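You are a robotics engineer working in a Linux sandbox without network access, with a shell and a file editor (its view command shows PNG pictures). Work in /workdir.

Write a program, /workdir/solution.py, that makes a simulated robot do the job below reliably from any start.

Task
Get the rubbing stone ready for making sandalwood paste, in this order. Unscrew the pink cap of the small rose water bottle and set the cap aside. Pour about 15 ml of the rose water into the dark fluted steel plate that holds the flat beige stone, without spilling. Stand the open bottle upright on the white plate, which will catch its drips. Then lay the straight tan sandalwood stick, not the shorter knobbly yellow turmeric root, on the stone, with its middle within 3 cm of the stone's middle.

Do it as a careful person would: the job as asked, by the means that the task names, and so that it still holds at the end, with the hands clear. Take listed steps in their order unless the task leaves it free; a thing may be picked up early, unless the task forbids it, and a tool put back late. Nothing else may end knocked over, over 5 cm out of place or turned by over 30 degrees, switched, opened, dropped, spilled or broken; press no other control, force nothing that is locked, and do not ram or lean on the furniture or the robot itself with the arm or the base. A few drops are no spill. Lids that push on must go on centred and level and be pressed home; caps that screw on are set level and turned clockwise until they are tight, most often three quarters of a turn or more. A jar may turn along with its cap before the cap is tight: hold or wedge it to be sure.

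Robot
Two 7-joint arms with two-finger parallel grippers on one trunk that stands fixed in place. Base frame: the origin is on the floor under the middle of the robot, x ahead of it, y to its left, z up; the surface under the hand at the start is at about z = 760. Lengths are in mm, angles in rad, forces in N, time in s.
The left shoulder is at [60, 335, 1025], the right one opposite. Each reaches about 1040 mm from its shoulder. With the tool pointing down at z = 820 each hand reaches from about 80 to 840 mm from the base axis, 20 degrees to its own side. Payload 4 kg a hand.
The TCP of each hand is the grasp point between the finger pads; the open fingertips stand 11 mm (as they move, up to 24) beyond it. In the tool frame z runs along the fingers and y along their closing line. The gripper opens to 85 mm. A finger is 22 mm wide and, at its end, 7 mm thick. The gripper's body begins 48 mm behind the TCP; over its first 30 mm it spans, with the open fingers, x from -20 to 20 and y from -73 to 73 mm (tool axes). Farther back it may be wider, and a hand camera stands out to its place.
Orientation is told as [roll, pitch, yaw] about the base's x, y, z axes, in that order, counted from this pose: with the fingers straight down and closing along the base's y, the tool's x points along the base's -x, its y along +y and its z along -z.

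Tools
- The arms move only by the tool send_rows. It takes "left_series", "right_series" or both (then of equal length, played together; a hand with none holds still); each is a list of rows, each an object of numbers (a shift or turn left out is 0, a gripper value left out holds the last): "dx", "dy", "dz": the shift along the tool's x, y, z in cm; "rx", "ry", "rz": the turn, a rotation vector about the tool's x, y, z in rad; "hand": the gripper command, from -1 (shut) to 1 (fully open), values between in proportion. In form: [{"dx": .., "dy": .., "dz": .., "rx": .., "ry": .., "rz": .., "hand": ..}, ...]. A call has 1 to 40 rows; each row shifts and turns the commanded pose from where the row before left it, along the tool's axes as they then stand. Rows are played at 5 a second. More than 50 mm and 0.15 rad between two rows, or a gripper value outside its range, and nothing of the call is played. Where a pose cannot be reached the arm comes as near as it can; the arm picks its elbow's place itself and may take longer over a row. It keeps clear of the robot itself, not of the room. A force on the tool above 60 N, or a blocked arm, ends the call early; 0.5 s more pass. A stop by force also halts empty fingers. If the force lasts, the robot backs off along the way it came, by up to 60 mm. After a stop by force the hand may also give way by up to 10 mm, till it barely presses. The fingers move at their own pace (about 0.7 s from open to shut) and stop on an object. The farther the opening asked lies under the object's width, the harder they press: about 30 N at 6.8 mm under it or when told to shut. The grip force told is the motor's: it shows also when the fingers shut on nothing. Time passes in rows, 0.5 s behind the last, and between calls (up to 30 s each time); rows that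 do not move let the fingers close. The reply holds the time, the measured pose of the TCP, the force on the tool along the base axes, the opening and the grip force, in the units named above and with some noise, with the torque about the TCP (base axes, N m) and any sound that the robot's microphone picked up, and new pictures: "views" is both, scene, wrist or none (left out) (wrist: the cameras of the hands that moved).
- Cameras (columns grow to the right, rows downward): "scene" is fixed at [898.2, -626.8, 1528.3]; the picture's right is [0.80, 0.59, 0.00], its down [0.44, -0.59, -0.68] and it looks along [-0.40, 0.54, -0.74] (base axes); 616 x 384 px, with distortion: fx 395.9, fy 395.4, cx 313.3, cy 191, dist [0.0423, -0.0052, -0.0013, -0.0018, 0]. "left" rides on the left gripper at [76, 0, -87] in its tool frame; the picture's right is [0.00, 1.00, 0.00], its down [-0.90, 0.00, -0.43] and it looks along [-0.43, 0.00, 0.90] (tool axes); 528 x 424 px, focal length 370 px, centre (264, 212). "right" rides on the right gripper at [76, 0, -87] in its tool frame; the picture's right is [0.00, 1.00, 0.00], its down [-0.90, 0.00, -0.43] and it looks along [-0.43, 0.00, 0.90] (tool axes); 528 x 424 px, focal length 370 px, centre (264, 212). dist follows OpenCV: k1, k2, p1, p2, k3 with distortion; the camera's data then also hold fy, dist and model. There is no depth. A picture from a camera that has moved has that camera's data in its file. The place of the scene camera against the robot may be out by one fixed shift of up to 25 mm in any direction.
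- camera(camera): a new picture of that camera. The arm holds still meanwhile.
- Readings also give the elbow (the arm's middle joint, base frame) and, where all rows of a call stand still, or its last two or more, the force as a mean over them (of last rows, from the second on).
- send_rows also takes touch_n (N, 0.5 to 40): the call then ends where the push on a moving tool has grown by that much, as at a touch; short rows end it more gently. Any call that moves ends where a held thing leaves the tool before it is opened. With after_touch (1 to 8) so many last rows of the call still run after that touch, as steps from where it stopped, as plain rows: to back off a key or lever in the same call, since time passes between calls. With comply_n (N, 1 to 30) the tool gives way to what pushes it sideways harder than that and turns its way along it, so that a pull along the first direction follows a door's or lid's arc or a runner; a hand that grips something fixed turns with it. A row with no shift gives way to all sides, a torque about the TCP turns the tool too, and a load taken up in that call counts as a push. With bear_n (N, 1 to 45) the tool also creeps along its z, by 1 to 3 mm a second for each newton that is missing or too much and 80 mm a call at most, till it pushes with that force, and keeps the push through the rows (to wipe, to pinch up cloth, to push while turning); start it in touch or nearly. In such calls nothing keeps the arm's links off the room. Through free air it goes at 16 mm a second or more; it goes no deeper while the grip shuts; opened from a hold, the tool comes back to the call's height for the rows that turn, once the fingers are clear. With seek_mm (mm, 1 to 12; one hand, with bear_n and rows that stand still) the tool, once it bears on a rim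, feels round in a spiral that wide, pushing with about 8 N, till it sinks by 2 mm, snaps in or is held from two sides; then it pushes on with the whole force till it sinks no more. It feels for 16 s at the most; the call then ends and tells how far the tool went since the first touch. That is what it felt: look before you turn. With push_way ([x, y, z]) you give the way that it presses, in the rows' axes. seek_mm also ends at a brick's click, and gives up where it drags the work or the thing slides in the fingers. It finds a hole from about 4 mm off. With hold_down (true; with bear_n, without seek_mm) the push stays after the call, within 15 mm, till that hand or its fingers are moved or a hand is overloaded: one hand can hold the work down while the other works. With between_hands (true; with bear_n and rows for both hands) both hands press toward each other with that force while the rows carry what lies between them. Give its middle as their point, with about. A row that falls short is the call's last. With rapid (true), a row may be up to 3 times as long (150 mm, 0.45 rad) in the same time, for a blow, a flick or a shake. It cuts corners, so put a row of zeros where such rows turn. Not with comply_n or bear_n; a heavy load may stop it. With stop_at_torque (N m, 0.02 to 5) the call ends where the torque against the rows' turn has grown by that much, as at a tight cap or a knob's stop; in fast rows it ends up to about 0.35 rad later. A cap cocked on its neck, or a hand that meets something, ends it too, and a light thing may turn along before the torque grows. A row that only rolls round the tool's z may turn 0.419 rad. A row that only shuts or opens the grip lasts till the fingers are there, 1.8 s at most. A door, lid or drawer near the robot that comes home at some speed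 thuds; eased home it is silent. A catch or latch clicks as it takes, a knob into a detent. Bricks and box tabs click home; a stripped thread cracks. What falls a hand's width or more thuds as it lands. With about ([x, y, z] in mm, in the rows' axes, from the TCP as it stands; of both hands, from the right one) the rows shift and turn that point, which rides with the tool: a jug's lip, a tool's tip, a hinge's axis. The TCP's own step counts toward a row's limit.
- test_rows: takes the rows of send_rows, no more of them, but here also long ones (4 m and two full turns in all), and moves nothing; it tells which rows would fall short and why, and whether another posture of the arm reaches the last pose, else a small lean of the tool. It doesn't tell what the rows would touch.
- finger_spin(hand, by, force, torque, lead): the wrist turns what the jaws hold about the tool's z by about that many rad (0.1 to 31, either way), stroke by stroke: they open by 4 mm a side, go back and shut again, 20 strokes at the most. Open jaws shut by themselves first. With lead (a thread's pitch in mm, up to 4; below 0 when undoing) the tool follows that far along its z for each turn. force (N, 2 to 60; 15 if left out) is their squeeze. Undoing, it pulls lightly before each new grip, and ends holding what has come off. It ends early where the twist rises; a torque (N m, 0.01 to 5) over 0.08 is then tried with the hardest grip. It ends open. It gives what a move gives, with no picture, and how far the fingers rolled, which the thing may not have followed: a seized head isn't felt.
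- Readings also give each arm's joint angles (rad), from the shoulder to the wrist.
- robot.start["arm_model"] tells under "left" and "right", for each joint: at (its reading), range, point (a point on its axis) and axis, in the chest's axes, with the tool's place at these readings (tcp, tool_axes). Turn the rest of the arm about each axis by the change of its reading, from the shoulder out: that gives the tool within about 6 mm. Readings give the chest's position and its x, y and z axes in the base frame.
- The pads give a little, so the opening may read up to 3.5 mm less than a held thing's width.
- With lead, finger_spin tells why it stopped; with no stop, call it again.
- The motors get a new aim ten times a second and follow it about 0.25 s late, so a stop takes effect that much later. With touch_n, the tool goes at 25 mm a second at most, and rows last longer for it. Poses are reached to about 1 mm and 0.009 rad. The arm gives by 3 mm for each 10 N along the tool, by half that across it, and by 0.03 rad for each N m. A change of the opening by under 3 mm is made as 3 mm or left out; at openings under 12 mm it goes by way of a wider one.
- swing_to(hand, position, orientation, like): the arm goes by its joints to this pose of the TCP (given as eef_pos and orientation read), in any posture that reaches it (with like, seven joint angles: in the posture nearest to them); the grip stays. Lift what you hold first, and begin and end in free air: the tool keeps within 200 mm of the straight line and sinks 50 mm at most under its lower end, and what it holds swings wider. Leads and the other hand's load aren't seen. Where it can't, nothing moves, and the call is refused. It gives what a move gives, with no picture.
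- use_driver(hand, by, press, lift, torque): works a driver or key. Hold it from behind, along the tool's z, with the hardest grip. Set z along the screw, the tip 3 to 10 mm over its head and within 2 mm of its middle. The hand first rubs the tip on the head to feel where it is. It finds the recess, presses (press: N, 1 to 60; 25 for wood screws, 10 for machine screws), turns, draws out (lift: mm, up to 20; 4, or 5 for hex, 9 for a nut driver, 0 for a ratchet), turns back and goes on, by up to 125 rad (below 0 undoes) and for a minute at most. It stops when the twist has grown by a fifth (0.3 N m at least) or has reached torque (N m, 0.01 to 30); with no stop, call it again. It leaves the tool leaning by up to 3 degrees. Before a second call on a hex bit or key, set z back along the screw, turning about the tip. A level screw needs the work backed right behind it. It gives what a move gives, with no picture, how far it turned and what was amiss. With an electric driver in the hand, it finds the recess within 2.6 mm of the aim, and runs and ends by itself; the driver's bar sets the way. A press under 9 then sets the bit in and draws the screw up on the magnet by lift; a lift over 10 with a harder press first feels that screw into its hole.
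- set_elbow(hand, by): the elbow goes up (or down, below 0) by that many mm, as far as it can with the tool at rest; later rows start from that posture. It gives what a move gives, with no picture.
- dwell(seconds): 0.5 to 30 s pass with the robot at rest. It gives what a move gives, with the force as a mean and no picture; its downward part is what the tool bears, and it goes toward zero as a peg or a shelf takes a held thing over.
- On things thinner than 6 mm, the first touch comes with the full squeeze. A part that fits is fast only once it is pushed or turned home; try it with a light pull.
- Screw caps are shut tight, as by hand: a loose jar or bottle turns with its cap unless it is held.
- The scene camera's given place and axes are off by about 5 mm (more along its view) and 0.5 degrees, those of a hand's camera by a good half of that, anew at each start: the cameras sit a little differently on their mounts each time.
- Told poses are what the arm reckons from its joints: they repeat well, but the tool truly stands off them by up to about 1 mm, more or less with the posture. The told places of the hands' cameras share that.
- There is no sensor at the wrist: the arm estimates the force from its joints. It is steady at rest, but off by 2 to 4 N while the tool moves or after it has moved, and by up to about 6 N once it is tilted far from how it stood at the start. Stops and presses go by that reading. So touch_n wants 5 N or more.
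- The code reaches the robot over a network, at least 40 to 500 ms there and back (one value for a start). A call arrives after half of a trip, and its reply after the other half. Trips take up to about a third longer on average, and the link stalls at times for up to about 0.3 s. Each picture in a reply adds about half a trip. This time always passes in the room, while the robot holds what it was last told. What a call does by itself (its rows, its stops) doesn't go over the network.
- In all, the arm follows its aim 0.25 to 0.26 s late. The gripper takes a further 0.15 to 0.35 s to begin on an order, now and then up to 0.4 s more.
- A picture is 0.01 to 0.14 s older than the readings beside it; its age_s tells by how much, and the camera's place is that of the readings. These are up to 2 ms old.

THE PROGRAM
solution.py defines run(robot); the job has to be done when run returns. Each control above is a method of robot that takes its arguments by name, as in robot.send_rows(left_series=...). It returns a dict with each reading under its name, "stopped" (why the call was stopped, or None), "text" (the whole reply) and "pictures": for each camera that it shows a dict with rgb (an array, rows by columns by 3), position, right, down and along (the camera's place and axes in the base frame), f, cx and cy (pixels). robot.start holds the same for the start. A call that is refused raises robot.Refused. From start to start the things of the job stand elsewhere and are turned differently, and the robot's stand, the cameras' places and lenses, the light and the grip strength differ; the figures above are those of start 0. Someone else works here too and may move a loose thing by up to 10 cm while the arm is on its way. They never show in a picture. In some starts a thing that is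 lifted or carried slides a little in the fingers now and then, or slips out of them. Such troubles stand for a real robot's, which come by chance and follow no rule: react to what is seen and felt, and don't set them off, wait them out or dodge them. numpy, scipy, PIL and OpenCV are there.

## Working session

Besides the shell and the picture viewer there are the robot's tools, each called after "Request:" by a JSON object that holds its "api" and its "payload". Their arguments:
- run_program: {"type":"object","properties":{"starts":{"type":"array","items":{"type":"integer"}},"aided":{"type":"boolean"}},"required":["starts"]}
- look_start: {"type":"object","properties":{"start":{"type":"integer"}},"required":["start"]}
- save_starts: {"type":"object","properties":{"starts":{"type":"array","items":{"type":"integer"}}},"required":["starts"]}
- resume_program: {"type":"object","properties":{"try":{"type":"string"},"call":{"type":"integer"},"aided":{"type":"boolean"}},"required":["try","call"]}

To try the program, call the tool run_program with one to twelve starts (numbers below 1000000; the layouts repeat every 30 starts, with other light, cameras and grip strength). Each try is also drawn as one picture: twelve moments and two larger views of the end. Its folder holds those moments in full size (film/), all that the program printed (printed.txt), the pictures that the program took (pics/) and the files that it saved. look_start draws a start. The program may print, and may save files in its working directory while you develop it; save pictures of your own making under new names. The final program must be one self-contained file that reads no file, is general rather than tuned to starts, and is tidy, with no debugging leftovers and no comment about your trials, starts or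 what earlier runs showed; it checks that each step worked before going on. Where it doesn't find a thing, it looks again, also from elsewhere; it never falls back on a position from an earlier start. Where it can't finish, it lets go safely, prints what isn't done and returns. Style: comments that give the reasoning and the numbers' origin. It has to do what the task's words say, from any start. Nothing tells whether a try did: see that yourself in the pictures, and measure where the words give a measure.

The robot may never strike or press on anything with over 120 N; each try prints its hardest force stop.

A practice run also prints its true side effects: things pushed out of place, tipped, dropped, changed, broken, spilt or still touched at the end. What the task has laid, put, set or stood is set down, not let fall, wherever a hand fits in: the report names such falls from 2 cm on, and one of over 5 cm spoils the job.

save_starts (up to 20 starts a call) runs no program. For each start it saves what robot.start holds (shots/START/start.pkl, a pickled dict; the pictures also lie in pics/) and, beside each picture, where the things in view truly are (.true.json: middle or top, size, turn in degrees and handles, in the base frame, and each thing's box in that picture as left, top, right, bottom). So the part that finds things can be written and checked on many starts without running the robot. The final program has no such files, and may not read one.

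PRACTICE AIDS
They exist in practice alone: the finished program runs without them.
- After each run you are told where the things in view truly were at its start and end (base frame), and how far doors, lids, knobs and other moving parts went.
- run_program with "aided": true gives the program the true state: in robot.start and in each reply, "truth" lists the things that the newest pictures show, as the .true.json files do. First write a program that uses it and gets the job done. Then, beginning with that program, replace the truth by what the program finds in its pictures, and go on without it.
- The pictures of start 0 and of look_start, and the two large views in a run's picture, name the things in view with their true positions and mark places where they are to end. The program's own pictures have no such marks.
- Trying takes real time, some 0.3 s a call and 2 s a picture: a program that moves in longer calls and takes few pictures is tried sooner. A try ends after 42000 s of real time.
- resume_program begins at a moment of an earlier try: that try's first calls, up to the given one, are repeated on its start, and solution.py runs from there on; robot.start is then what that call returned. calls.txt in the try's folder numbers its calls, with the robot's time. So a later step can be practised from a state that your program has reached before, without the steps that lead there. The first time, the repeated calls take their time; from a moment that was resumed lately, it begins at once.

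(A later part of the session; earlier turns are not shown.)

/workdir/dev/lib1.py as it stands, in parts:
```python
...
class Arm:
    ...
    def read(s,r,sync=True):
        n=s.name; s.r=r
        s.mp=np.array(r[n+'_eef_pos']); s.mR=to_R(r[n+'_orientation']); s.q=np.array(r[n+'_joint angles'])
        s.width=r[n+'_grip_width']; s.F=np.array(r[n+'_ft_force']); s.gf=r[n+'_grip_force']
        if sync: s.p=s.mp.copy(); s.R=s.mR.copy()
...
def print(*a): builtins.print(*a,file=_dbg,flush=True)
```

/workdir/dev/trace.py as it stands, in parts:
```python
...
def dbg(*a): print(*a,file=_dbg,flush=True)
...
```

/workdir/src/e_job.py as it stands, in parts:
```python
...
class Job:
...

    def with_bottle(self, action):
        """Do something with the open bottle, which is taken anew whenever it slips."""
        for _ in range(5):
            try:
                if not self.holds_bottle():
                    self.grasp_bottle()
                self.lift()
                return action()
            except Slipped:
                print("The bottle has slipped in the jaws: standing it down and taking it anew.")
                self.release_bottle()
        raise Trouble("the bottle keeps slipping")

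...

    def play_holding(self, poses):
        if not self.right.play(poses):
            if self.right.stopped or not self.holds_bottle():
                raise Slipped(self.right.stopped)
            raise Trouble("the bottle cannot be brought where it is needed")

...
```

Request:
{"api": "run_program", "payload": {"starts": [10,13,15,32,33,34,35,36], "aided": true}}

```text
start 10: the program ran to its end; ended at 307 s after 141 calls; force stops 0; side effects: none; picture: runs/021_start10/film.png
truly, at the start (base frame, mm): rose water bottle middle [399.0, 4.0, 821.0], turned -145.0 degrees; fluted steel plate middle [725.0, 149.0, 771.0], turned -90.0 degrees; side plate middle [465.0, -193.0, 770.0], turned 127.0 degrees; sandalwood stick middle [715.0, 22.0, 768.0], turned 0.0 degrees; rubbing stone top [718.0, 141.0, 775.0], turned -90.0 degrees; lid middle [399.0, 4.0, 878.0], turned -145.0 degrees; almond middle [645.0, 364.0, 764.0], turned -50.0 degrees; small steel bowl middle [695.0, -105.0, 775.0], turned -90.0 degrees; face-pack spatula middle [695.0, -186.0, 764.0], turned 7.0 degrees; almond middle [680.0, 428.0, 768.0], turned 105.0 degrees; rubbing stone middle [725.0, 142.0, 769.0], turned -90.0 degrees; almond middle [695.0, 411.0, 768.0], turned -70.0 degrees; wide steel bowl middle [695.0, 425.0, 776.0], turned -90.0 degrees; part-rubbed almond middle [710.0, 400.0, 768.0], turned -91.0 degrees; teaspoon middle [705.0, -235.0, 767.0], turned -4.0 degrees; almond middle [698.0, 441.0, 768.0], turned 80.0 degrees
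truly, at the end (base frame, mm): rose water bottle middle [466.0, -192.0, 828.0], turned -149.0 degrees; fluted steel plate middle [725.0, 149.0, 771.0], turned -90.0 degrees; side plate middle [465.0, -193.0, 770.0], turned 127.0 degrees; sandalwood stick middle [727.0, 142.0, 783.0], turned -16.0 degrees; rubbing stone top [718.0, 141.0, 775.0], turned -90.0 degrees; almond middle [650.0, 511.0, 764.0], turned 30.0 degrees; almond middle [680.0, 428.0, 768.0], turned 105.0 degrees; lid middle [545.0, 400.0, 768.0], turned 124.0 degrees; almond middle [698.0, 441.0, 768.0], turned 80.0 degrees; wide steel bowl middle [695.0, 425.0, 776.0], turned -90.0 degrees; nutmeg middle [720.0, 570.0, 769.0], turned -70.0 degrees; almond middle [695.0, 411.0, 768.0], turned -70.0 degrees; almond middle [715.0, 424.0, 768.0], turned -85.0 degrees; part-rubbed almond middle [710.0, 400.0, 768.0], turned -91.0 degrees; almond middle [645.0, 364.0, 764.0], turned -50.0 degrees; hand mirror middle [690.0, 750.0, 766.0], turned -82.0 degrees
Tilted to 89.6 degrees: the level went from 44.5 to 34.2 mm.
Tilted to 89.5 degrees: the level went from 34.2 to 33.4 mm.
Poured 14.0 ml.
The stick lies 2 mm from the stone's middle.
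Done.

start 13: the program ran to its end; ended at 283 s after 122 calls; force stops 0; side effects: none; picture: runs/021_start13/film.png
truly, at the start (base frame, mm): rose water bottle middle [619.0, 217.0, 821.0], turned -60.0 degrees; fluted steel plate middle [775.0, 199.0, 771.0], turned -90.0 degrees; side plate middle [511.0, -320.0, 770.0], turned 106.0 degrees; sandalwood stick middle [755.0, 27.0, 768.0], turned 0.0 degrees; rubbing stone top [768.0, 191.0, 775.0], turned -90.0 degrees; lid middle [619.0, 217.0, 878.0], turned -60.0 degrees; face-pack spatula middle [745.0, -136.0, 764.0], turned 7.0 degrees; small steel bowl middle [745.0, -55.0, 775.0], turned -90.0 degrees; teaspoon middle [755.0, -185.0, 767.0], turned -4.0 degrees; lid middle [800.0, -270.0, 800.0], turned -90.0 degrees; almond middle [695.0, 414.0, 764.0], turned -50.0 degrees; little glass jar middle [800.0, -270.0, 781.0], turned -90.0 degrees; almond middle [730.0, 478.0, 768.0], turned 105.0 degrees; almond middle [745.0, 461.0, 768.0], turned -70.0 degrees; wide steel bowl middle [745.0, 475.0, 776.0], turned -90.0 degrees; sponge middle [760.0, -430.0, 776.0]
truly, at the end (base frame, mm): rose water bottle middle [517.0, -319.0, 828.0], turned -82.0 degrees; fluted steel plate middle [775.0, 199.0, 771.0], turned -90.0 degrees; side plate middle [511.0, -320.0, 770.0], turned 106.0 degrees; sandalwood stick middle [778.0, 191.0, 783.0], turned -11.0 degrees; rubbing stone top [768.0, 191.0, 775.0], turned -90.0 degrees; lid middle [550.0, 401.0, 768.0], turned -173.0 degrees; wide steel bowl middle [745.0, 475.0, 776.0], turned -90.0 degrees; almond middle [695.0, 414.0, 764.0], turned -50.0 degrees; nutmeg middle [770.0, 620.0, 769.0], turned -70.0 degrees; turmeric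 root middle [865.0, 500.0, 767.0], turned -25.0 degrees; hand mirror middle [740.0, 800.0, 766.0], turned -82.0 degrees
truly, parts that move: dial turns from 0 (shut) to 355 (open) degrees: 0 at the start, 0 to 0 on the way, 0 at the end
Tilted to 89.6 degrees: the level went from 44.3 to 34.0 mm.
Poured 13.0 ml.
The stick lies 3 mm from the stone's middle.
Done.

start 15: the program ran to its end; ended at 266 s after 121 calls; force stops 0; side effects: none; picture: runs/021_start15/film.png
truly, at the start (base frame, mm): rose water bottle middle [420.0, 145.0, 821.0], turned 83.0 degrees; fluted steel plate middle [776.0, 249.0, 771.0], turned -90.0 degrees; side plate middle [455.0, -126.0, 770.0], turned 179.0 degrees; sandalwood stick middle [757.0, 103.0, 768.0], turned 0.0 degrees; rubbing stone top [768.0, 241.0, 775.0], turned -90.0 degrees; lid middle [420.0, 145.0, 878.0], turned 83.0 degrees; almond middle [695.0, 464.0, 764.0], turned -50.0 degrees; almond middle [730.0, 528.0, 768.0], turned 105.0 degrees; almond middle [745.0, 511.0, 768.0], turned -70.0 degrees; rubbing stone middle [775.0, 242.0, 769.0], turned -90.0 degrees; wide steel bowl middle [745.0, 525.0, 776.0], turned -90.0 degrees; part-rubbed almond middle [760.0, 500.0, 768.0], turned -91.0 degrees; almond middle [748.0, 541.0, 768.0], turned 80.0 degrees; almond middle [765.0, 524.0, 768.0], turned -85.0 degrees; almond middle [700.0, 611.0, 764.0], turned 30.0 degrees
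truly, at the end (base frame, mm): rose water bottle middle [458.0, -122.0, 828.0], turned 96.0 degrees; fluted steel plate middle [776.0, 249.0, 771.0], turned -90.0 degrees; side plate middle [455.0, -126.0, 770.0], turned 179.0 degrees; sandalwood stick middle [777.0, 241.0, 783.0], turned -8.0 degrees; rubbing stone top [768.0, 241.0, 775.0], turned -90.0 degrees; lid middle [550.0, 429.0, 768.0], turned 5.0 degrees; almond middle [695.0, 464.0, 764.0], turned -50.0 degrees; almond middle [730.0, 528.0, 768.0], turned 105.0 degrees; wide steel bowl middle [745.0, 525.0, 776.0], turned -90.0 degrees; almond middle [700.0, 611.0, 764.0], turned 30.0 degrees; almond middle [745.0, 511.0, 768.0], turned -70.0 degrees; almond middle [748.0, 541.0, 768.0], turned 80.0 degrees; almond middle [765.0, 524.0, 768.0], turned -85.0 degrees; nutmeg middle [770.0, 670.0, 769.0], turned -70.0 degrees; turmeric root middle [865.0, 550.0, 767.0], turned -25.0 degrees; rubbing stone middle [775.0, 242.0, 769.0], turned -90.0 degrees
Tilted to 89.1 degrees: the level went from 46.4 to 35.9 mm.
Poured 13.2 ml.
The stick lies 3 mm from the stone's middle.
Done.

start 32: the program ran to its end; ended at 272 s after 126 calls; force stops 0; side effects: none; picture: runs/021_start32/film.png
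truly, at the start (base frame, mm): rose water bottle middle [497.0, -91.0, 821.0], turned -155.0 degrees; fluted steel plate middle [725.0, 199.0, 771.0], turned -90.0 degrees; side plate middle [435.0, -342.0, 770.0], turned -99.0 degrees; sandalwood stick middle [656.0, 23.0, 768.0], turned 0.0 degrees; rubbing stone top [718.0, 191.0, 775.0], turned -90.0 degrees; lid middle [497.0, -91.0, 878.0], turned -155.0 degrees; lid middle [750.0, -270.0, 800.0], turned -90.0 degrees; face-pack spatula middle [695.0, -136.0, 764.0], turned 7.0 degrees; teaspoon middle [705.0, -185.0, 767.0], turned -4.0 degrees; little glass jar middle [750.0, -270.0, 781.0], turned -90.0 degrees; rubbing stone middle [725.0, 192.0, 769.0], turned -90.0 degrees; small steel bowl middle [695.0, -55.0, 775.0], turned -90.0 degrees; sponge middle [710.0, -430.0, 776.0]; almond middle [645.0, 414.0, 764.0], turned -50.0 degrees; almond middle [695.0, 461.0, 768.0], turned -70.0 degrees; part-rubbed almond middle [710.0, 450.0, 768.0], turned -91.0 degrees
truly, at the end (base frame, mm): rose water bottle middle [434.0, -346.0, 828.0], turned -156.0 degrees; fluted steel plate middle [725.0, 199.0, 771.0], turned -90.0 degrees; side plate middle [435.0, -342.0, 770.0], turned -99.0 degrees; sandalwood stick middle [726.0, 192.0, 783.0], turned -12.0 degrees; rubbing stone top [718.0, 191.0, 775.0], turned -90.0 degrees; wide steel bowl middle [695.0, 475.0, 776.0], turned -90.0 degrees; almond middle [645.0, 414.0, 764.0], turned -50.0 degrees; lid middle [533.0, 392.0, 768.0], turned 86.0 degrees; nutmeg middle [720.0, 620.0, 769.0], turned -70.0 degrees; turmeric root middle [815.0, 501.0, 767.0], turned -25.0 degrees; hand mirror middle [690.0, 800.0, 766.0], turned -82.0 degrees; sponge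 middle [710.0, -430.0, 776.0]
truly, parts that move: dial turns from 0 (shut) to 355 (open) degrees: 0 at the start, 0 to 0 on the way, 0 at the end
Tilted to 85.9 degrees: the level went from 59.3 to 46.3 mm.
Poured 16.3 ml.
The stick lies 1 mm from the stone's middle.
Done.

start 33: the program ran to its end; ended at 283 s after 121 calls; force stops 0; side effects: none; picture: runs/021_start33/film.png
truly, at the start (base frame, mm): rose water bottle middle [494.0, -25.0, 821.0], turned -76.0 degrees; fluted steel plate middle [775.0, 199.0, 771.0], turned -90.0 degrees; side plate middle [500.0, -291.0, 770.0], turned 114.0 degrees; sandalwood stick middle [866.0, 37.0, 768.0], turned 0.0 degrees; rubbing stone top [768.0, 191.0, 775.0], turned -90.0 degrees; lid middle [494.0, -25.0, 878.0], turned -76.0 degrees; rubbing stone middle [775.0, 192.0, 769.0], turned -90.0 degrees
truly, at the end (base frame, mm): rose water bottle middle [500.0, -292.0, 828.0], turned -76.0 degrees; fluted steel plate middle [775.0, 199.0, 771.0], turned -90.0 degrees; side plate middle [500.0, -291.0, 770.0], turned 114.0 degrees; sandalwood stick middle [776.0, 191.0, 783.0], turned -12.0 degrees; rubbing stone top [768.0, 191.0, 775.0], turned -90.0 degrees; lid middle [549.0, 400.0, 768.0], turned 174.0 degrees; almond middle [730.0, 478.0, 768.0], turned 105.0 degrees; wide steel bowl middle [745.0, 475.0, 776.0], turned -90.0 degrees; almond middle [695.0, 414.0, 764.0], turned -50.0 degrees; almond middle [748.0, 491.0, 768.0], turned 80.0 degrees; nutmeg middle [770.0, 620.0, 769.0], turned -70.0 degrees; turmeric root middle [865.0, 500.0, 767.0], turned -25.0 degrees; hand mirror middle [740.0, 800.0, 766.0], turned -82.0 degrees
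truly, parts that move: dial turns from 0 (shut) to 355 (open) degrees: 0 at the start, 0 to 0 on the way, 0 at the end
Tilted to 87.1 degrees: the level went from 54.2 to 41.2 mm.
Poured 16.3 ml.
The stick lies 1 mm from the stone's middle.
Done.

start 34: the program ran to its end; ended at 261 s after 123 calls; force stops 0; side effects: none; picture: runs/021_start34/film.png
truly, at the start (base frame, mm): rose water bottle middle [583.0, 72.0, 821.0], turned -12.0 degrees; fluted steel plate middle [775.0, 199.0, 771.0], turned -90.0 degrees; side plate middle [551.0, -345.0, 770.0], turned 16.0 degrees; sandalwood stick middle [822.0, 19.0, 768.0], turned 0.0 degrees; rubbing stone top [768.0, 191.0, 775.0], turned -90.0 degrees; lid middle [583.0, 72.0, 878.0], turned -12.0 degrees; almond middle [695.0, 414.0, 764.0], turned -50.0 degrees; face-pack spatula middle [745.0, -136.0, 764.0], turned 7.0 degrees; small steel bowl middle [745.0, -55.0, 775.0], turned -90.0 degrees
truly, at the end (base frame, mm): rose water bottle middle [549.0, -348.0, 828.0], turned -34.0 degrees; fluted steel plate middle [775.0, 199.0, 771.0], turned -90.0 degrees; side plate middle [551.0, -345.0, 770.0], turned 16.0 degrees; sandalwood stick middle [776.0, 193.0, 783.0], turned -11.0 degrees; rubbing stone top [768.0, 191.0, 775.0], turned -90.0 degrees; lid middle [548.0, 400.0, 768.0], turned -120.0 degrees; wide steel bowl middle [745.0, 475.0, 776.0], turned -90.0 degrees; almond middle [695.0, 414.0, 764.0], turned -50.0 degrees; nutmeg middle [770.0, 620.0, 769.0], turned -70.0 degrees; turmeric root middle [865.0, 500.0, 767.0], turned -25.0 degrees; hand mirror middle [740.0, 800.0, 766.0], turned -82.0 degrees
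truly, parts that move: dial turns from 0 (shut) to 355 (open) degrees: 0 at the start, 0 to 0 on the way, 0 at the end
Tilted to 88.3 degrees: the level went from 49.5 to 36.6 mm.
Poured 16.2 ml.
The stick lies 1 mm from the stone's middle.
Done.

start 35: the program ran to its end; ended at 281 s after 121 calls; force stops 0; side effects: none; picture: runs/021_start35/film.png
truly, at the start (base frame, mm): rose water bottle middle [492.0, -63.0, 821.0], turned 82.0 degrees; fluted steel plate middle [725.0, 149.0, 771.0], turned -90.0 degrees; side plate middle [441.0, -333.0, 770.0], turned 37.0 degrees; sandalwood stick middle [774.0, -32.0, 768.0], turned 0.0 degrees; rubbing stone top [718.0, 141.0, 775.0], turned -90.0 degrees; lid middle [492.0, -63.0, 878.0], turned 82.0 degrees; face-pack spatula middle [695.0, -186.0, 764.0], turned 7.0 degrees; small steel bowl middle [695.0, -105.0, 775.0], turned -90.0 degrees; teaspoon middle [705.0, -235.0, 767.0], turned -4.0 degrees
truly, at the end (base frame, mm): rose water bottle middle [439.0, -336.0, 828.0], turned 81.0 degrees; fluted steel plate middle [725.0, 149.0, 771.0], turned -90.0 degrees; side plate middle [441.0, -333.0, 770.0], turned 37.0 degrees; sandalwood stick middle [728.0, 142.0, 783.0], turned -16.0 degrees; rubbing stone top [718.0, 141.0, 775.0], turned -90.0 degrees; lid middle [542.0, 406.0, 768.0], turned -34.0 degrees; wide steel bowl middle [695.0, 425.0, 776.0], turned -90.0 degrees; nutmeg middle [720.0, 570.0, 769.0], turned -70.0 degrees; almond middle [645.0, 364.0, 764.0], turned -50.0 degrees; hand mirror middle [690.0, 750.0, 766.0], turned -82.0 degrees; turmeric root middle [815.0, 450.0, 767.0], turned -25.0 degrees; sponge middle [710.0, -480.0, 776.0]; lid middle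 [750.0, -320.0, 800.0], turned -90.0 degrees
truly, parts that move: dial turns from 0 (shut) to 355 (open) degrees: 0 at the start, 0 to 0 on the way, 0 at the end
Tilted to 87.8 degrees: the level went from 51.6 to 38.7 mm.
Poured 16.2 ml.
The stick lies 3 mm from the stone's middle.
Done.

start 36: the program ran to its end; ended at 337 s after 171 calls; force stops 0; side effects: none; picture: runs/021_start36/film.png
truly, at the start (base frame, mm): rose water bottle middle [495.0, 230.0, 821.0], turned 87.0 degrees; fluted steel plate middle [725.0, 199.0, 771.0], turned -90.0 degrees; side plate middle [409.0, -270.0, 770.0], turned -89.0 degrees; sandalwood stick middle [653.0, 17.0, 768.0], turned 0.0 degrees; rubbing stone top [718.0, 191.0, 775.0], turned -90.0 degrees; lid middle [495.0, 230.0, 878.0], turned 87.0 degrees; small steel bowl middle [695.0, -55.0, 775.0], turned -90.0 degrees; face-pack spatula middle [695.0, -136.0, 764.0], turned 7.0 degrees
truly, at the end (base frame, mm): rose water bottle middle [408.0, -276.0, 828.0], turned 100.0 degrees; fluted steel plate middle [725.0, 199.0, 771.0], turned -90.0 degrees; side plate middle [409.0, -270.0, 770.0], turned -89.0 degrees; sandalwood stick middle [726.0, 195.0, 783.0], turned -12.0 degrees; rubbing stone top [718.0, 191.0, 775.0], turned -90.0 degrees; almond middle [680.0, 478.0, 768.0], turned 105.0 degrees; wide steel bowl middle [695.0, 475.0, 776.0], turned -90.0 degrees; almond middle [698.0, 491.0, 768.0], turned 80.0 degrees; lid middle [529.0, 424.0, 768.0], turned 7.0 degrees; almond middle [645.0, 414.0, 764.0], turned -50.0 degrees; almond middle [715.0, 474.0, 768.0], turned -85.0 degrees; nutmeg middle [720.0, 620.0, 769.0], turned -70.0 degrees; turmeric root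 middle [815.0, 501.0, 767.0], turned -25.0 degrees; hand mirror middle [690.0, 800.0, 766.0], turned -82.0 degrees; sponge middle [710.0, -430.0, 776.0]; kitchen scale tare button middle [868.0, 739.0, 779.0], slid to -0.0 (shut 0.0, open 2.0)
truly, parts that move: left table drawer slides from 0 (shut) to 300 (open) mm: 0 at the start, 0 to 0 on the way, 0 at the end; kitchen scale tare button slides from 0 (shut) to 2 (open) mm: -0 at the start, -0 to -0 on the way, -0 at the end; dial turns from 0 (shut) to 355 (open) degrees: 0 at the start, 0 to 0 on the way, 0 at the end
The bottle has slipped in the jaws: standing it down and taking it anew.
The bottle has slid by 6 mm and 7 degrees: taking it anew.
Tilted to 86.0 degrees: the level went from 58.9 to 51.6 mm.
Tilted to 86.6 degrees: the level went from 51.6 to 43.4 mm.
Poured 19.5 ml.
The stick lies 2 mm from the stone's middle.
Done.
```

```bash
cd /workdir && grep -n 'spin' -A175 runs/021_start36/dbg.txt | grep -v ' pic \| l ' | cut -c1-200 | sed 's/with_bottle/wb/; s/play_holding/ph/; s/ F \[[^]]*\]//; s/ e \[[^]]*\]//'
```

```text
44:       spin ['fingers rolled: -6.981', 'strokes: 3', 'stopped: it has come off its thread and is still held']
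46- 115.1 r unscrew_cap ok [493.8 219.1 825. ] w 41.1 q [ 0.5  1.1 -0.2  1.8  0.9 -1.  -0.1] 
48-          fit_ring -> [ 0.9 -5.4 92.1 39.4]
55-          find_pink -> [530.  424.7 760. ]
59-          fit_ring -> [ 0.9 -5.4 92.  39.4]
60- 134.6 r lift/carry/ph ok [493.8 219.  867.5] w 32.9 q [ 0.4  1.1 -0.2  1.8  0.9 -1.  -0.1] 
62-          fit_ring -> [  1.1  26.8 120.8  38.5]
64-          fit_ring -> [  1.1  26.8 120.8  38.5]
65- 135.8 r wb/release_bottle ok [493.8 219.  867.5] w 32.9 q [ 0.4  1.1 -0.2  1.8  0.9 -1.  -0.1] 
66- 137.1 r wb/release_bottle NO [493.9 219.3 867.5] w 32.9 q [ 0.4  1.1 -0.2  1.8  0.9 -1.  -0.1] ["stopped in row 4 (right hand): the force on the tool
67- 138.7 r wb/release_bottle/back_off ok [493.9 219.2 867.2] w 85.1 q [ 0.4  1.1 -0.2  1.8  0.9 -1.  -0.1] 
68- 140.3 r wb/release_bottle/back_off ok [483.4 165.4 882.7] w 85.1 q [ 0.4  1.  -0.2  1.9  1.  -1.1 -0.1] 
69- 141.9 r wb/release_bottle/back_off ok [483.  165.6 989.6] w 85.1 q [ 0.3  0.7 -0.2  2.   1.1 -0.9 -0.3] 
70- 143.4 r wb/grasp_bottle/close_in ok [465.   71.8 989.1] w 85.1 q [ 0.2  0.5 -0.2  2.1  1.4 -0.8 -0.6] 
72-          find_pink -> [495.6 225.5 760. ]
73- 145.0 r wb/grasp_bottle/close_in ok [479.5 137.1 915.8] w 85.1 q [ 0.3  0.9 -0.2  2.   1.  -1.  -0.1] 
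75-          find_pink -> [495.2 225.8 760. ]
76- 149.2 r wb/grasp_bottle/close_in ok [484.6 171.3 839.8] w 85.1 q [ 0.4  1.1 -0.2  1.9  0.9 -1.1 -0. ] 
78-          find_pink -> [494.6 225.  760. ]
79- 152.4 r wb/grasp_bottle/close_in ok [492.9 222.  823.3] w 85.1 q [ 0.4  1.2 -0.2  1.8  0.9 -1.  -0.1] 
81-          find_pink -> [495.6 228.7 760. ]
82- 154.7 r wb/grasp_bottle ok [493.6 222.  823.9] w 40.7 q [ 0.4  1.2 -0.2  1.8  0.9 -1.  -0.1] 
84-          fit_ring -> [ 0.7 -3.9 89.8 39.7]
85- 156.3 r lift/carry/ph ok [493.7 222.1 866.9] w 40.7 q [ 0.4  1.1 -0.2  1.8  0.9 -1.  -0.1] 
87-          fit_ring -> [ 0.7 -3.9 89.7 39.8]
88- 159.0 r measure_level/carry/ph ok [505.8 173.8 866.7] w 40.7 q [ 0.4  1.  -0.2  2.   0.7 -1.1  0. ] 
90-          fit_ring -> [ 0.7 -3.9 89.7 39.8]
91- 162.6 r measure_level/carry/ph ok [497.9 153.4 873.1] w 40.7 q [ 0.4  0.8 -0.3  1.9  0.9 -0.4 -0.3] 
93-          fit_ring -> [ 0.7 -3.9 89.9 40. ]
94-          read_level -> 59.06836903049233
95- 165.0 r measure_level/carry/ph ok [496.8 149.5 874.3] w 40.7 q [ 0.3  0.8 -0.4  1.8  1.  -0.2 -0.4] 
97-          fit_ring -> [ 0.7 -3.9 89.9 40. ]
98- 168.3 r measure_level/carry/ph ok [502.7 164.8 870.3] w 40.7 q [ 0.4  0.9 -0.2  2.   0.7 -0.9 -0.1] 
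100-          fit_ring -> [ 0.7 -3.9 89.8 39.9]
101-          read_level -> 58.82393931116779
104-          find_steel_plate -> [723.3 204.6 782. ]
105- 177.1 r dose/carry/ph ok [680.2 224.9 862. ] w 40.7 q [ 0.4  1.1 -0.4  1.4  0.3 -0.4 -0.7] 
107-          fit_ring -> [ 0.7 -3.9 89.7 39.9]
108- 180.3 r pour/dose/ph ok [672.4 229.4 831.9] w 40.7 q [ 0.2  1.3 -0.8  1.3  0.5 -0.3 -0.9] 
110-          fit_ring -> [ 0.7 -3.9 89.4 39.5]
113-          find_steel_plate -> [722.3 204.6 782. ]
114- 182.9 r dose/carry/ph ok [670.7 229.8 831.6] w 40.3 q [ 0.2  1.3 -0.8  1.3  0.5 -0.3 -0.9] 
115- 191.5 r pour/dose/ph ok [672.9 228.4 843.8] w 40.3 q [ 0.3  1.2 -0.6  1.4  0.4 -0.3 -0.8] 
116- 194.3 r dose/carry/ph ok [680.  224.1 861.1] w 40.3 q [ 0.4  1.1 -0.4  1.4  0.3 -0.4 -0.7] 
118-          fit_ring -> [ 1.  -0.2 87.5 44. ]
119- 200.7 r measure_level/carry/ph ok [505.  176.  868.4] w 40.3 q [ 0.5  1.  -0.2  2.   0.7 -1.  -0. ] 
121-          fit_ring -> [ 1.  -0.2 87.7 43.9]
122- 204.3 r measure_level/carry/ph ok [498.2 157.2 874.5] w 40.3 q [ 0.4  0.8 -0.3  1.9  1.  -0.3 -0.5] 
124-          fit_ring -> [ 1.   3.3 87.6 46.3]
125-          read_level -> 51.72113700669763
126- 206.9 r put_down/carry/ph ok [494.1 220.7 871.2] w 40.3 q [ 0.4  1.  -0.3  1.8  1.  -0.8 -0.2] 
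128-          fit_ring -> [ 1.   3.2 87.5 46. ]
129- 208.2 r put_down/carry/ph ok [494.8 221.  851.7] w 40.3 q [ 0.4  1.  -0.2  1.8  0.9 -0.8 -0.2] 
131-          fit_ring -> [ 1.   3.2 87.6 45.9]
132- 209.8 r put_down/carry/ph ok [495.  221.1 843.8] w 40.3 q [ 0.4  1.  -0.2  1.8  0.9 -0.8 -0.2] 
133- 212.3 r measure_level/regrip_if_needed/put_down NO [495.  221.8 828.7] w 40.3 q [ 0.4  1.1 -0.2  1.8  0.9 -0.8 -0.1] ["stopped in row 9 (right hand): the force 
134- 213.5 r pour/measure_level/regrip_if_needed ok [494.9 221.8 828.7] w 60.3 q [ 0.4  1.1 -0.2  1.8  0.9 -0.8 -0.1] 
135- 214.5 r pour/measure_level/regrip_if_needed ok [495.1 225.3 824. ] w 60.3 q [ 0.4  1.2 -0.3  1.7  0.9 -1.  -0. ] 
136- 215.8 r pour/measure_level/regrip_if_needed ok [495.  225.3 823.8] w 40.3 q [ 0.4  1.2 -0.3  1.7  0.9 -1.  -0. ] 
138-          fit_ring -> [ 0.8 -0.4 85.6 40.1]
139- 217.4 r lift/carry/ph ok [495.4 224.7 867.4] w 40.3 q [ 0.4  1.1 -0.3  1.8  0.9 -0.9 -0.1] 
141-          fit_ring -> [ 0.8 -0.4 85.5 40.1]
142- 221.7 r measure_level/carry/ph ok [497.5 155.5 870.5] w 40.3 q [ 0.4  0.8 -0.4  1.8  1.1 -0.2 -0.5] 
144-          fit_ring -> [ 0.8 -0.4 85.6 40.2]
145- 225.1 r measure_level/carry/ph ok [503.2 171.8 870.2] w 40.3 q [ 0.5  0.9 -0.2  2.   0.7 -0.9 -0.1] 
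147-          fit_ring -> [ 0.8 -0.4 85.5 40.1]
148-          read_level -> 51.39571271373765
151-          find_steel_plate -> [722.9 204.8 782. ]
152- 231.5 r dose/carry/ph ok [684.3 228.  860.9] w 40.3 q [ 0.4  1.1 -0.4  1.4  0.3 -0.4 -0.8] 
154-          fit_ring -> [ 0.8 -0.4 85.4 40.1]
155- 234.7 r pour/dose/ph ok [674.4 234.  829.1] w 40.3 q [ 0.2  1.3 -0.8  1.3  0.6 -0.3 -1. ] 
157-          fit_ring -> [ 0.8 -0.4 85.4 39.9]
160-          find_steel_plate -> [721.9 204.8 782. ]
161- 237.2 r dose/carry/ph ok [673.3 233.8 829.7] w 40.3 q [ 0.2  1.3 -0.8  1.3  0.6 -0.2 -1. ] 
162- 245.9 r pour/dose/ph ok [675.1 233.6 839.7] w 40.3 q [ 0.3  1.2 -0.7  1.3  0.5 -0.3 -0.9] 
163- 248.9 r dose/carry/ph ok [683.2 226.9 860.3] w 40.3 q [ 0.4  1.1 -0.4  1.4  0.3 -0.4 -0.8] 
165-          fit_ring -> [ 0.8 -0.4 85.5 40.2]
166- 255.0 r measure_level/carry/ph ok [506.2 180.  866.2] w 40.0 q [ 0.5  1.  -0.1  2.   0.7 -1.1 -0.1] 
168-          fit_ring -> [ 1.   2.2 85.5 40.9]
169- 258.6 r measure_level/carry/ph ok [499.5 162.2 873.8] w 40.0 q [ 0.5  0.8 -0.2  1.9  1.  -0.5 -0.4] 
171-          fit_ring -> [ 1.   2.2 85.6 41. ]
172-          read_level -> 43.55983029946749
173- 261.2 r measure_level/carry/ph ok [497.2 157.  872.1] w 40.0 q [ 0.4  0.7 -0.3  1.8  1.2 -0.3 -0.7] 
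175-          fit_ring -> [ 1.   2.2 85.6 41.1]
176- 264.5 r measure_level/carry/ph ok [503.4 173.8 871.5] w 40.0 q [ 0.5  0.9 -0.1  2.   0.7 -0.9 -0.2] 
178-          fit_ring -> [ 1.   2.2 85.5 40.9]
179-          read_level -> 43.22486016886634
181-          fit_ring -> [ 1.   2.2 85.6 40.9]
182- 266.1 r lift/carry/ph ok [503.5 173.8 871.5] w 40.0 q [ 0.5  0.9 -0.1  2.   0.7 -0.9 -0.2] 
184-          fit_ring -> [ 1.   2.2 85.6 41. ]
186- 279.3 r bring_to_white_plate/carry/ph ok [ 396.6 -399.2  903.2] w 40.0 q [-0.6  0.8  0.4  1.8  2.3 -1.6 -0.2] 
188-          fit_ring -> [ 1.  2. 86. 40.]
189-          find_white_plate -> [ 408.  -274.8  780. ]
190- 282.1 r put_down/carry/ph ok [ 407.9 -277.5  868.6] w 40.0 q [-0.5  1.   0.2  2.   2.1 -1.6 -0.1] 
192-          fit_ring -> [ 1.   2.  85.7 39.8]
193- 283.4 r put_down/carry/ph ok [ 408.6 -278.1  855.7] w 40.0 q [-0.5  1.   0.2  2.   2.1 -1.5 -0. ] 
195-          fit_ring -> [ 1.   2.  85.7 39.7]
196- 284.8 r put_down/carry/ph ok [ 408.7 -278.1  848. ] w 40.0 q [-0.5  1.   0.2  2.   2.1 -1.5 -0. ] 
197- 287.3 r wb/bring_to_white_plate/put_down NO [ 408.4 -277.9  832.1] w 40.0 q [-0.5  1.1  0.2  2.   2.1 -1.5  0. ] ["stopped in row 9 (right hand): t
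199-          fit_ring -> [ 1.   2.  85.8 39.9]
200-          find_white_plate -> [ 408.  -274.9  780. ]
201- 289.4 r stand_bottle/back_off ok [ 408.3 -277.8  832.1] w 85.1 q [-0.5  1.1  0.2  2.   2.1 -1.5  0. ] 
202- 291.1 r stand_bottle/back_off ok [ 402.8 -333.2  846.8] w 85.1 q [-0.6  1.1  0.3  1.9  2.2 -1.6 -0.1] 
203- 292.9 r stand_bottle/back_off ok [ 402.  -332.5  990.6] w 85.1 q [-0.6  0.7  0.3  1.9  2.2 -1.8 -0.3] 
204- 294.1 r stand_bottle ok [ 396.5 -395.   996.9] w 85.1 q [-0.6  0.7  0.4  1.8  2.3 -1.8 -0.4] 
206-          find_pink -> [ 408.2 -280.4  760. ]
207- 295.2 r stand_bottle ok [ 396.9 -394.6 1020.2] w 85.1 q [-0.6  0.6  0.4  1.8  2.3 -1.8 -0.4] 
208- 296.8 r swing [ 419.5 -400.1 1080.1] q [-0.7  0.4  0.4  1.9  2.1 -1.7 -0.7] 
211-          find_steel_plate -> [726.9 199.6 782. ]
212-          find_stone -> [725. 195. 775.]
213-          find_stick -> None
216-          find_stick -> (array([650.4,  17. , 760. ]), np.float64(0.0032893740749914127))
```

```bash
cd /workdir && cat > /tmp/f.py <<'E'
import numpy as np
D=np.array([(85.0,47.2),(86.9,42.2),(87.7,38.7),(88.2,36.9),(88.4,35.4),(87.1,41.4),(86.3,43.9),(87.9,39.4),(88.4,36.8),(89.6,34.2),(89.6,34.0),(89.1,35.9),(85.9,46.3),(87.1,41.2),(88.3,36.6),(87.8,38.7),(86.6,43.4),(85.9,46.9)])
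for d in (1,2):
    c=np.polyfit(D[:,1]-40,D[:,0],d); r=np.polyval(c,D[:,1]-40)-D[:,0]; print(c,r.std(),np.round(r,1)); print(np.polyval(c,np.array([28,32,36,40,44,48,52])-40))
E
python3 /tmp/f.py
cat > dev/seq.py <<'E'
import sys,re,glob
for d in sorted(sum([glob.glob(f'runs/{a}*') for a in sys.argv[1:]],[])):
    t=open(d+'/dbg.txt').read()
    def seq(name):
        out=[]
        for m in re.finditer(name+r' -> (None|[\(a-z]*\[\s*(-?[\d.]+),?\s+(-?[\d.]+))',t):
            out.append('-' if m[1]=='None' else f'{float(m[2]):.0f},{float(m[3]):.0f}')
        return ' '.join(out)
    print(d.split('/')[1]); 
    for n in ('find_pink','find_white_plate','find_steel_plate','find_stick'): print('   ',n[5:10],seq(n))
    for l in t.split('\n'):
        if 'REFUSED' in l or (' NO ' in l and 'by as much as was asked' not in l) or 'heard' in l: print('    !',l[:100],l[l.find("['"):][:150])
E
python3 dev/seq.py 020 021
```

```text
[-0.29451028 87.52971893] 0.25827903485335246 [ 0.4 -0.   0.2  0.2  0.5  0.   0.1 -0.2  0.1 -0.4 -0.3 -0.4 -0.2  0.1
  0.2  0.1 -0.1 -0.4]
[91.0638423  89.88580117 88.70776005 87.52971893 86.35167781 85.17363669
 83.99559557]
[ 4.41513085e-03 -3.00049666e-01  8.74517087e+01] 0.249013959118341 [ 0.5 -0.1  0.1  0.2  0.5 -0.1  0.  -0.3  0.1 -0.3 -0.2 -0.3 -0.2 -0.
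  0.2  0.  -0.1 -0.3]
[91.68808351 90.13467438 88.72254944 87.45170868 86.32215211 85.33387972
 84.48689153]
020_start1
    pink 607,172 607,172 607,172 605,169 606,170 606,175 612,174 485,400 488,-256
    white 486,-249 488,-252 488,-252
    steel 780,146 778,150 774,149 782,147 775,148 779,151
    stick - 679,16 782,144
020_start11
    pink 521,72 522,71 522,71 521,70 522,70 524,69 521,72 477,523 477,522 476,522 480,411 524,70 524,71 523,69 523,70 501,-108
    white 498,-112 499,-108 498,-108
    steel 779,247 775,250 775,250 777,248 777,247 777,247
    stick 798,94 798,87
    !  123.4 l set_cap_aside/<genexpr> NO [479.5 412.3 956.1] e [-0.5  0.3  1.2] w 0.0 F [-0.1, -0.2, 0.3] ['heard: thud', 'stopped in row 15 (left hand): the held thing left the tool; the commanded pose is now the measured one']
020_start18
    pink 439,198 438,194 437,195 436,192 436,194 438,198 436,198 481,400 540,-206
    white 543,-203 543,-204 542,-204
    steel 779,199 776,203 773,203 778,201 - 779,201
    stick - 925,82 926,81 927,81 779,196
020_start19
    pink 494,194 493,193 493,193 493,192 493,191 492,195 493,192 480,401 547,-66
    white 552,-66 550,-65 549,-66
    steel 776,148 773,152 772,152 776,149 - 776,149
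    stick - 929,-22 930,-19 930,-19 775,145
021_start10
    pink 403,4 401,2 401,3 401,4 402,5 400,3 405,7 546,401 467,-195
    white 462,-196 466,-194 467,-193
    steel 732,148 727,150 727,149 727,150 726,149 729,149 724,150 728,150
    stick 717,29 718,23 716,22 716,22 729,142
021_start13
    pink 615,216 623,218 623,218 622,218 623,218 622,214 620,214 550,398 520,-320
    white 514,-323 515,-321 515,-320
    steel 774,196 772,198 769,199 775,197 - 775,198
    stick 754,34 751,24 753,25 753,25 777,189
021_start15
    pink 417,148 417,147 417,146 418,151 418,148 417,146 414,148 549,429 455,-122
    white 459,-123 455,-122 454,-124
    steel 776,248 771,249 770,248 775,249 773,248 775,249
    stick 756,110 755,102 754,104 776,242
021_start32
    pink 494,-88 494,-93 494,-93 493,-95 494,-94 494,-88 492,-90 531,393 430,-348
    white 433,-341 432,-345 432,-344
    steel 725,198 724,201 719,202 726,201 - 726,201
    stick 658,35 654,25 654,24 725,193
021_start33
    pink 488,-25 493,-27 494,-28 495,-27 494,-28 495,-21 493,-30 547,399 499,-296
    white 500,-292 500,-292 500,-293
    steel 772,197 774,198 768,202 774,202 - 774,202
    stick - 861,38 864,37 866,37 775,192
021_start34
    pink 578,72 583,70 583,70 582,66 582,68 589,78 583,66 549,400 548,-350
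    white 550,-346 551,-347 550,-349
    steel 774,198 777,202 775,202 779,199 - 779,199
    stick 822,29 823,20 824,19 823,19 778,194
021_start35
    pink 490,-64 491,-65 491,-66 490,-67 491,-67 494,-64 489,-64 543,405 437,-339
    white 441,-331 440,-335 440,-336
    steel 726,147 724,149 723,149 728,147 - 728,147
    stick 772,-26 774,-35 775,-34 774,-33
021_start36
    pink 490,237 495,226 495,226 494,222 494,223 500,234 491,228 530,425 496,226 495,226 495,225 496,229 408,-280
    white 405,-271 408,-275 408,-275
    steel 723,203 723,205 722,205 723,205 722,205 727,200 728,199 727,200
    stick - 650,17 653,18 653,18 727,196
```

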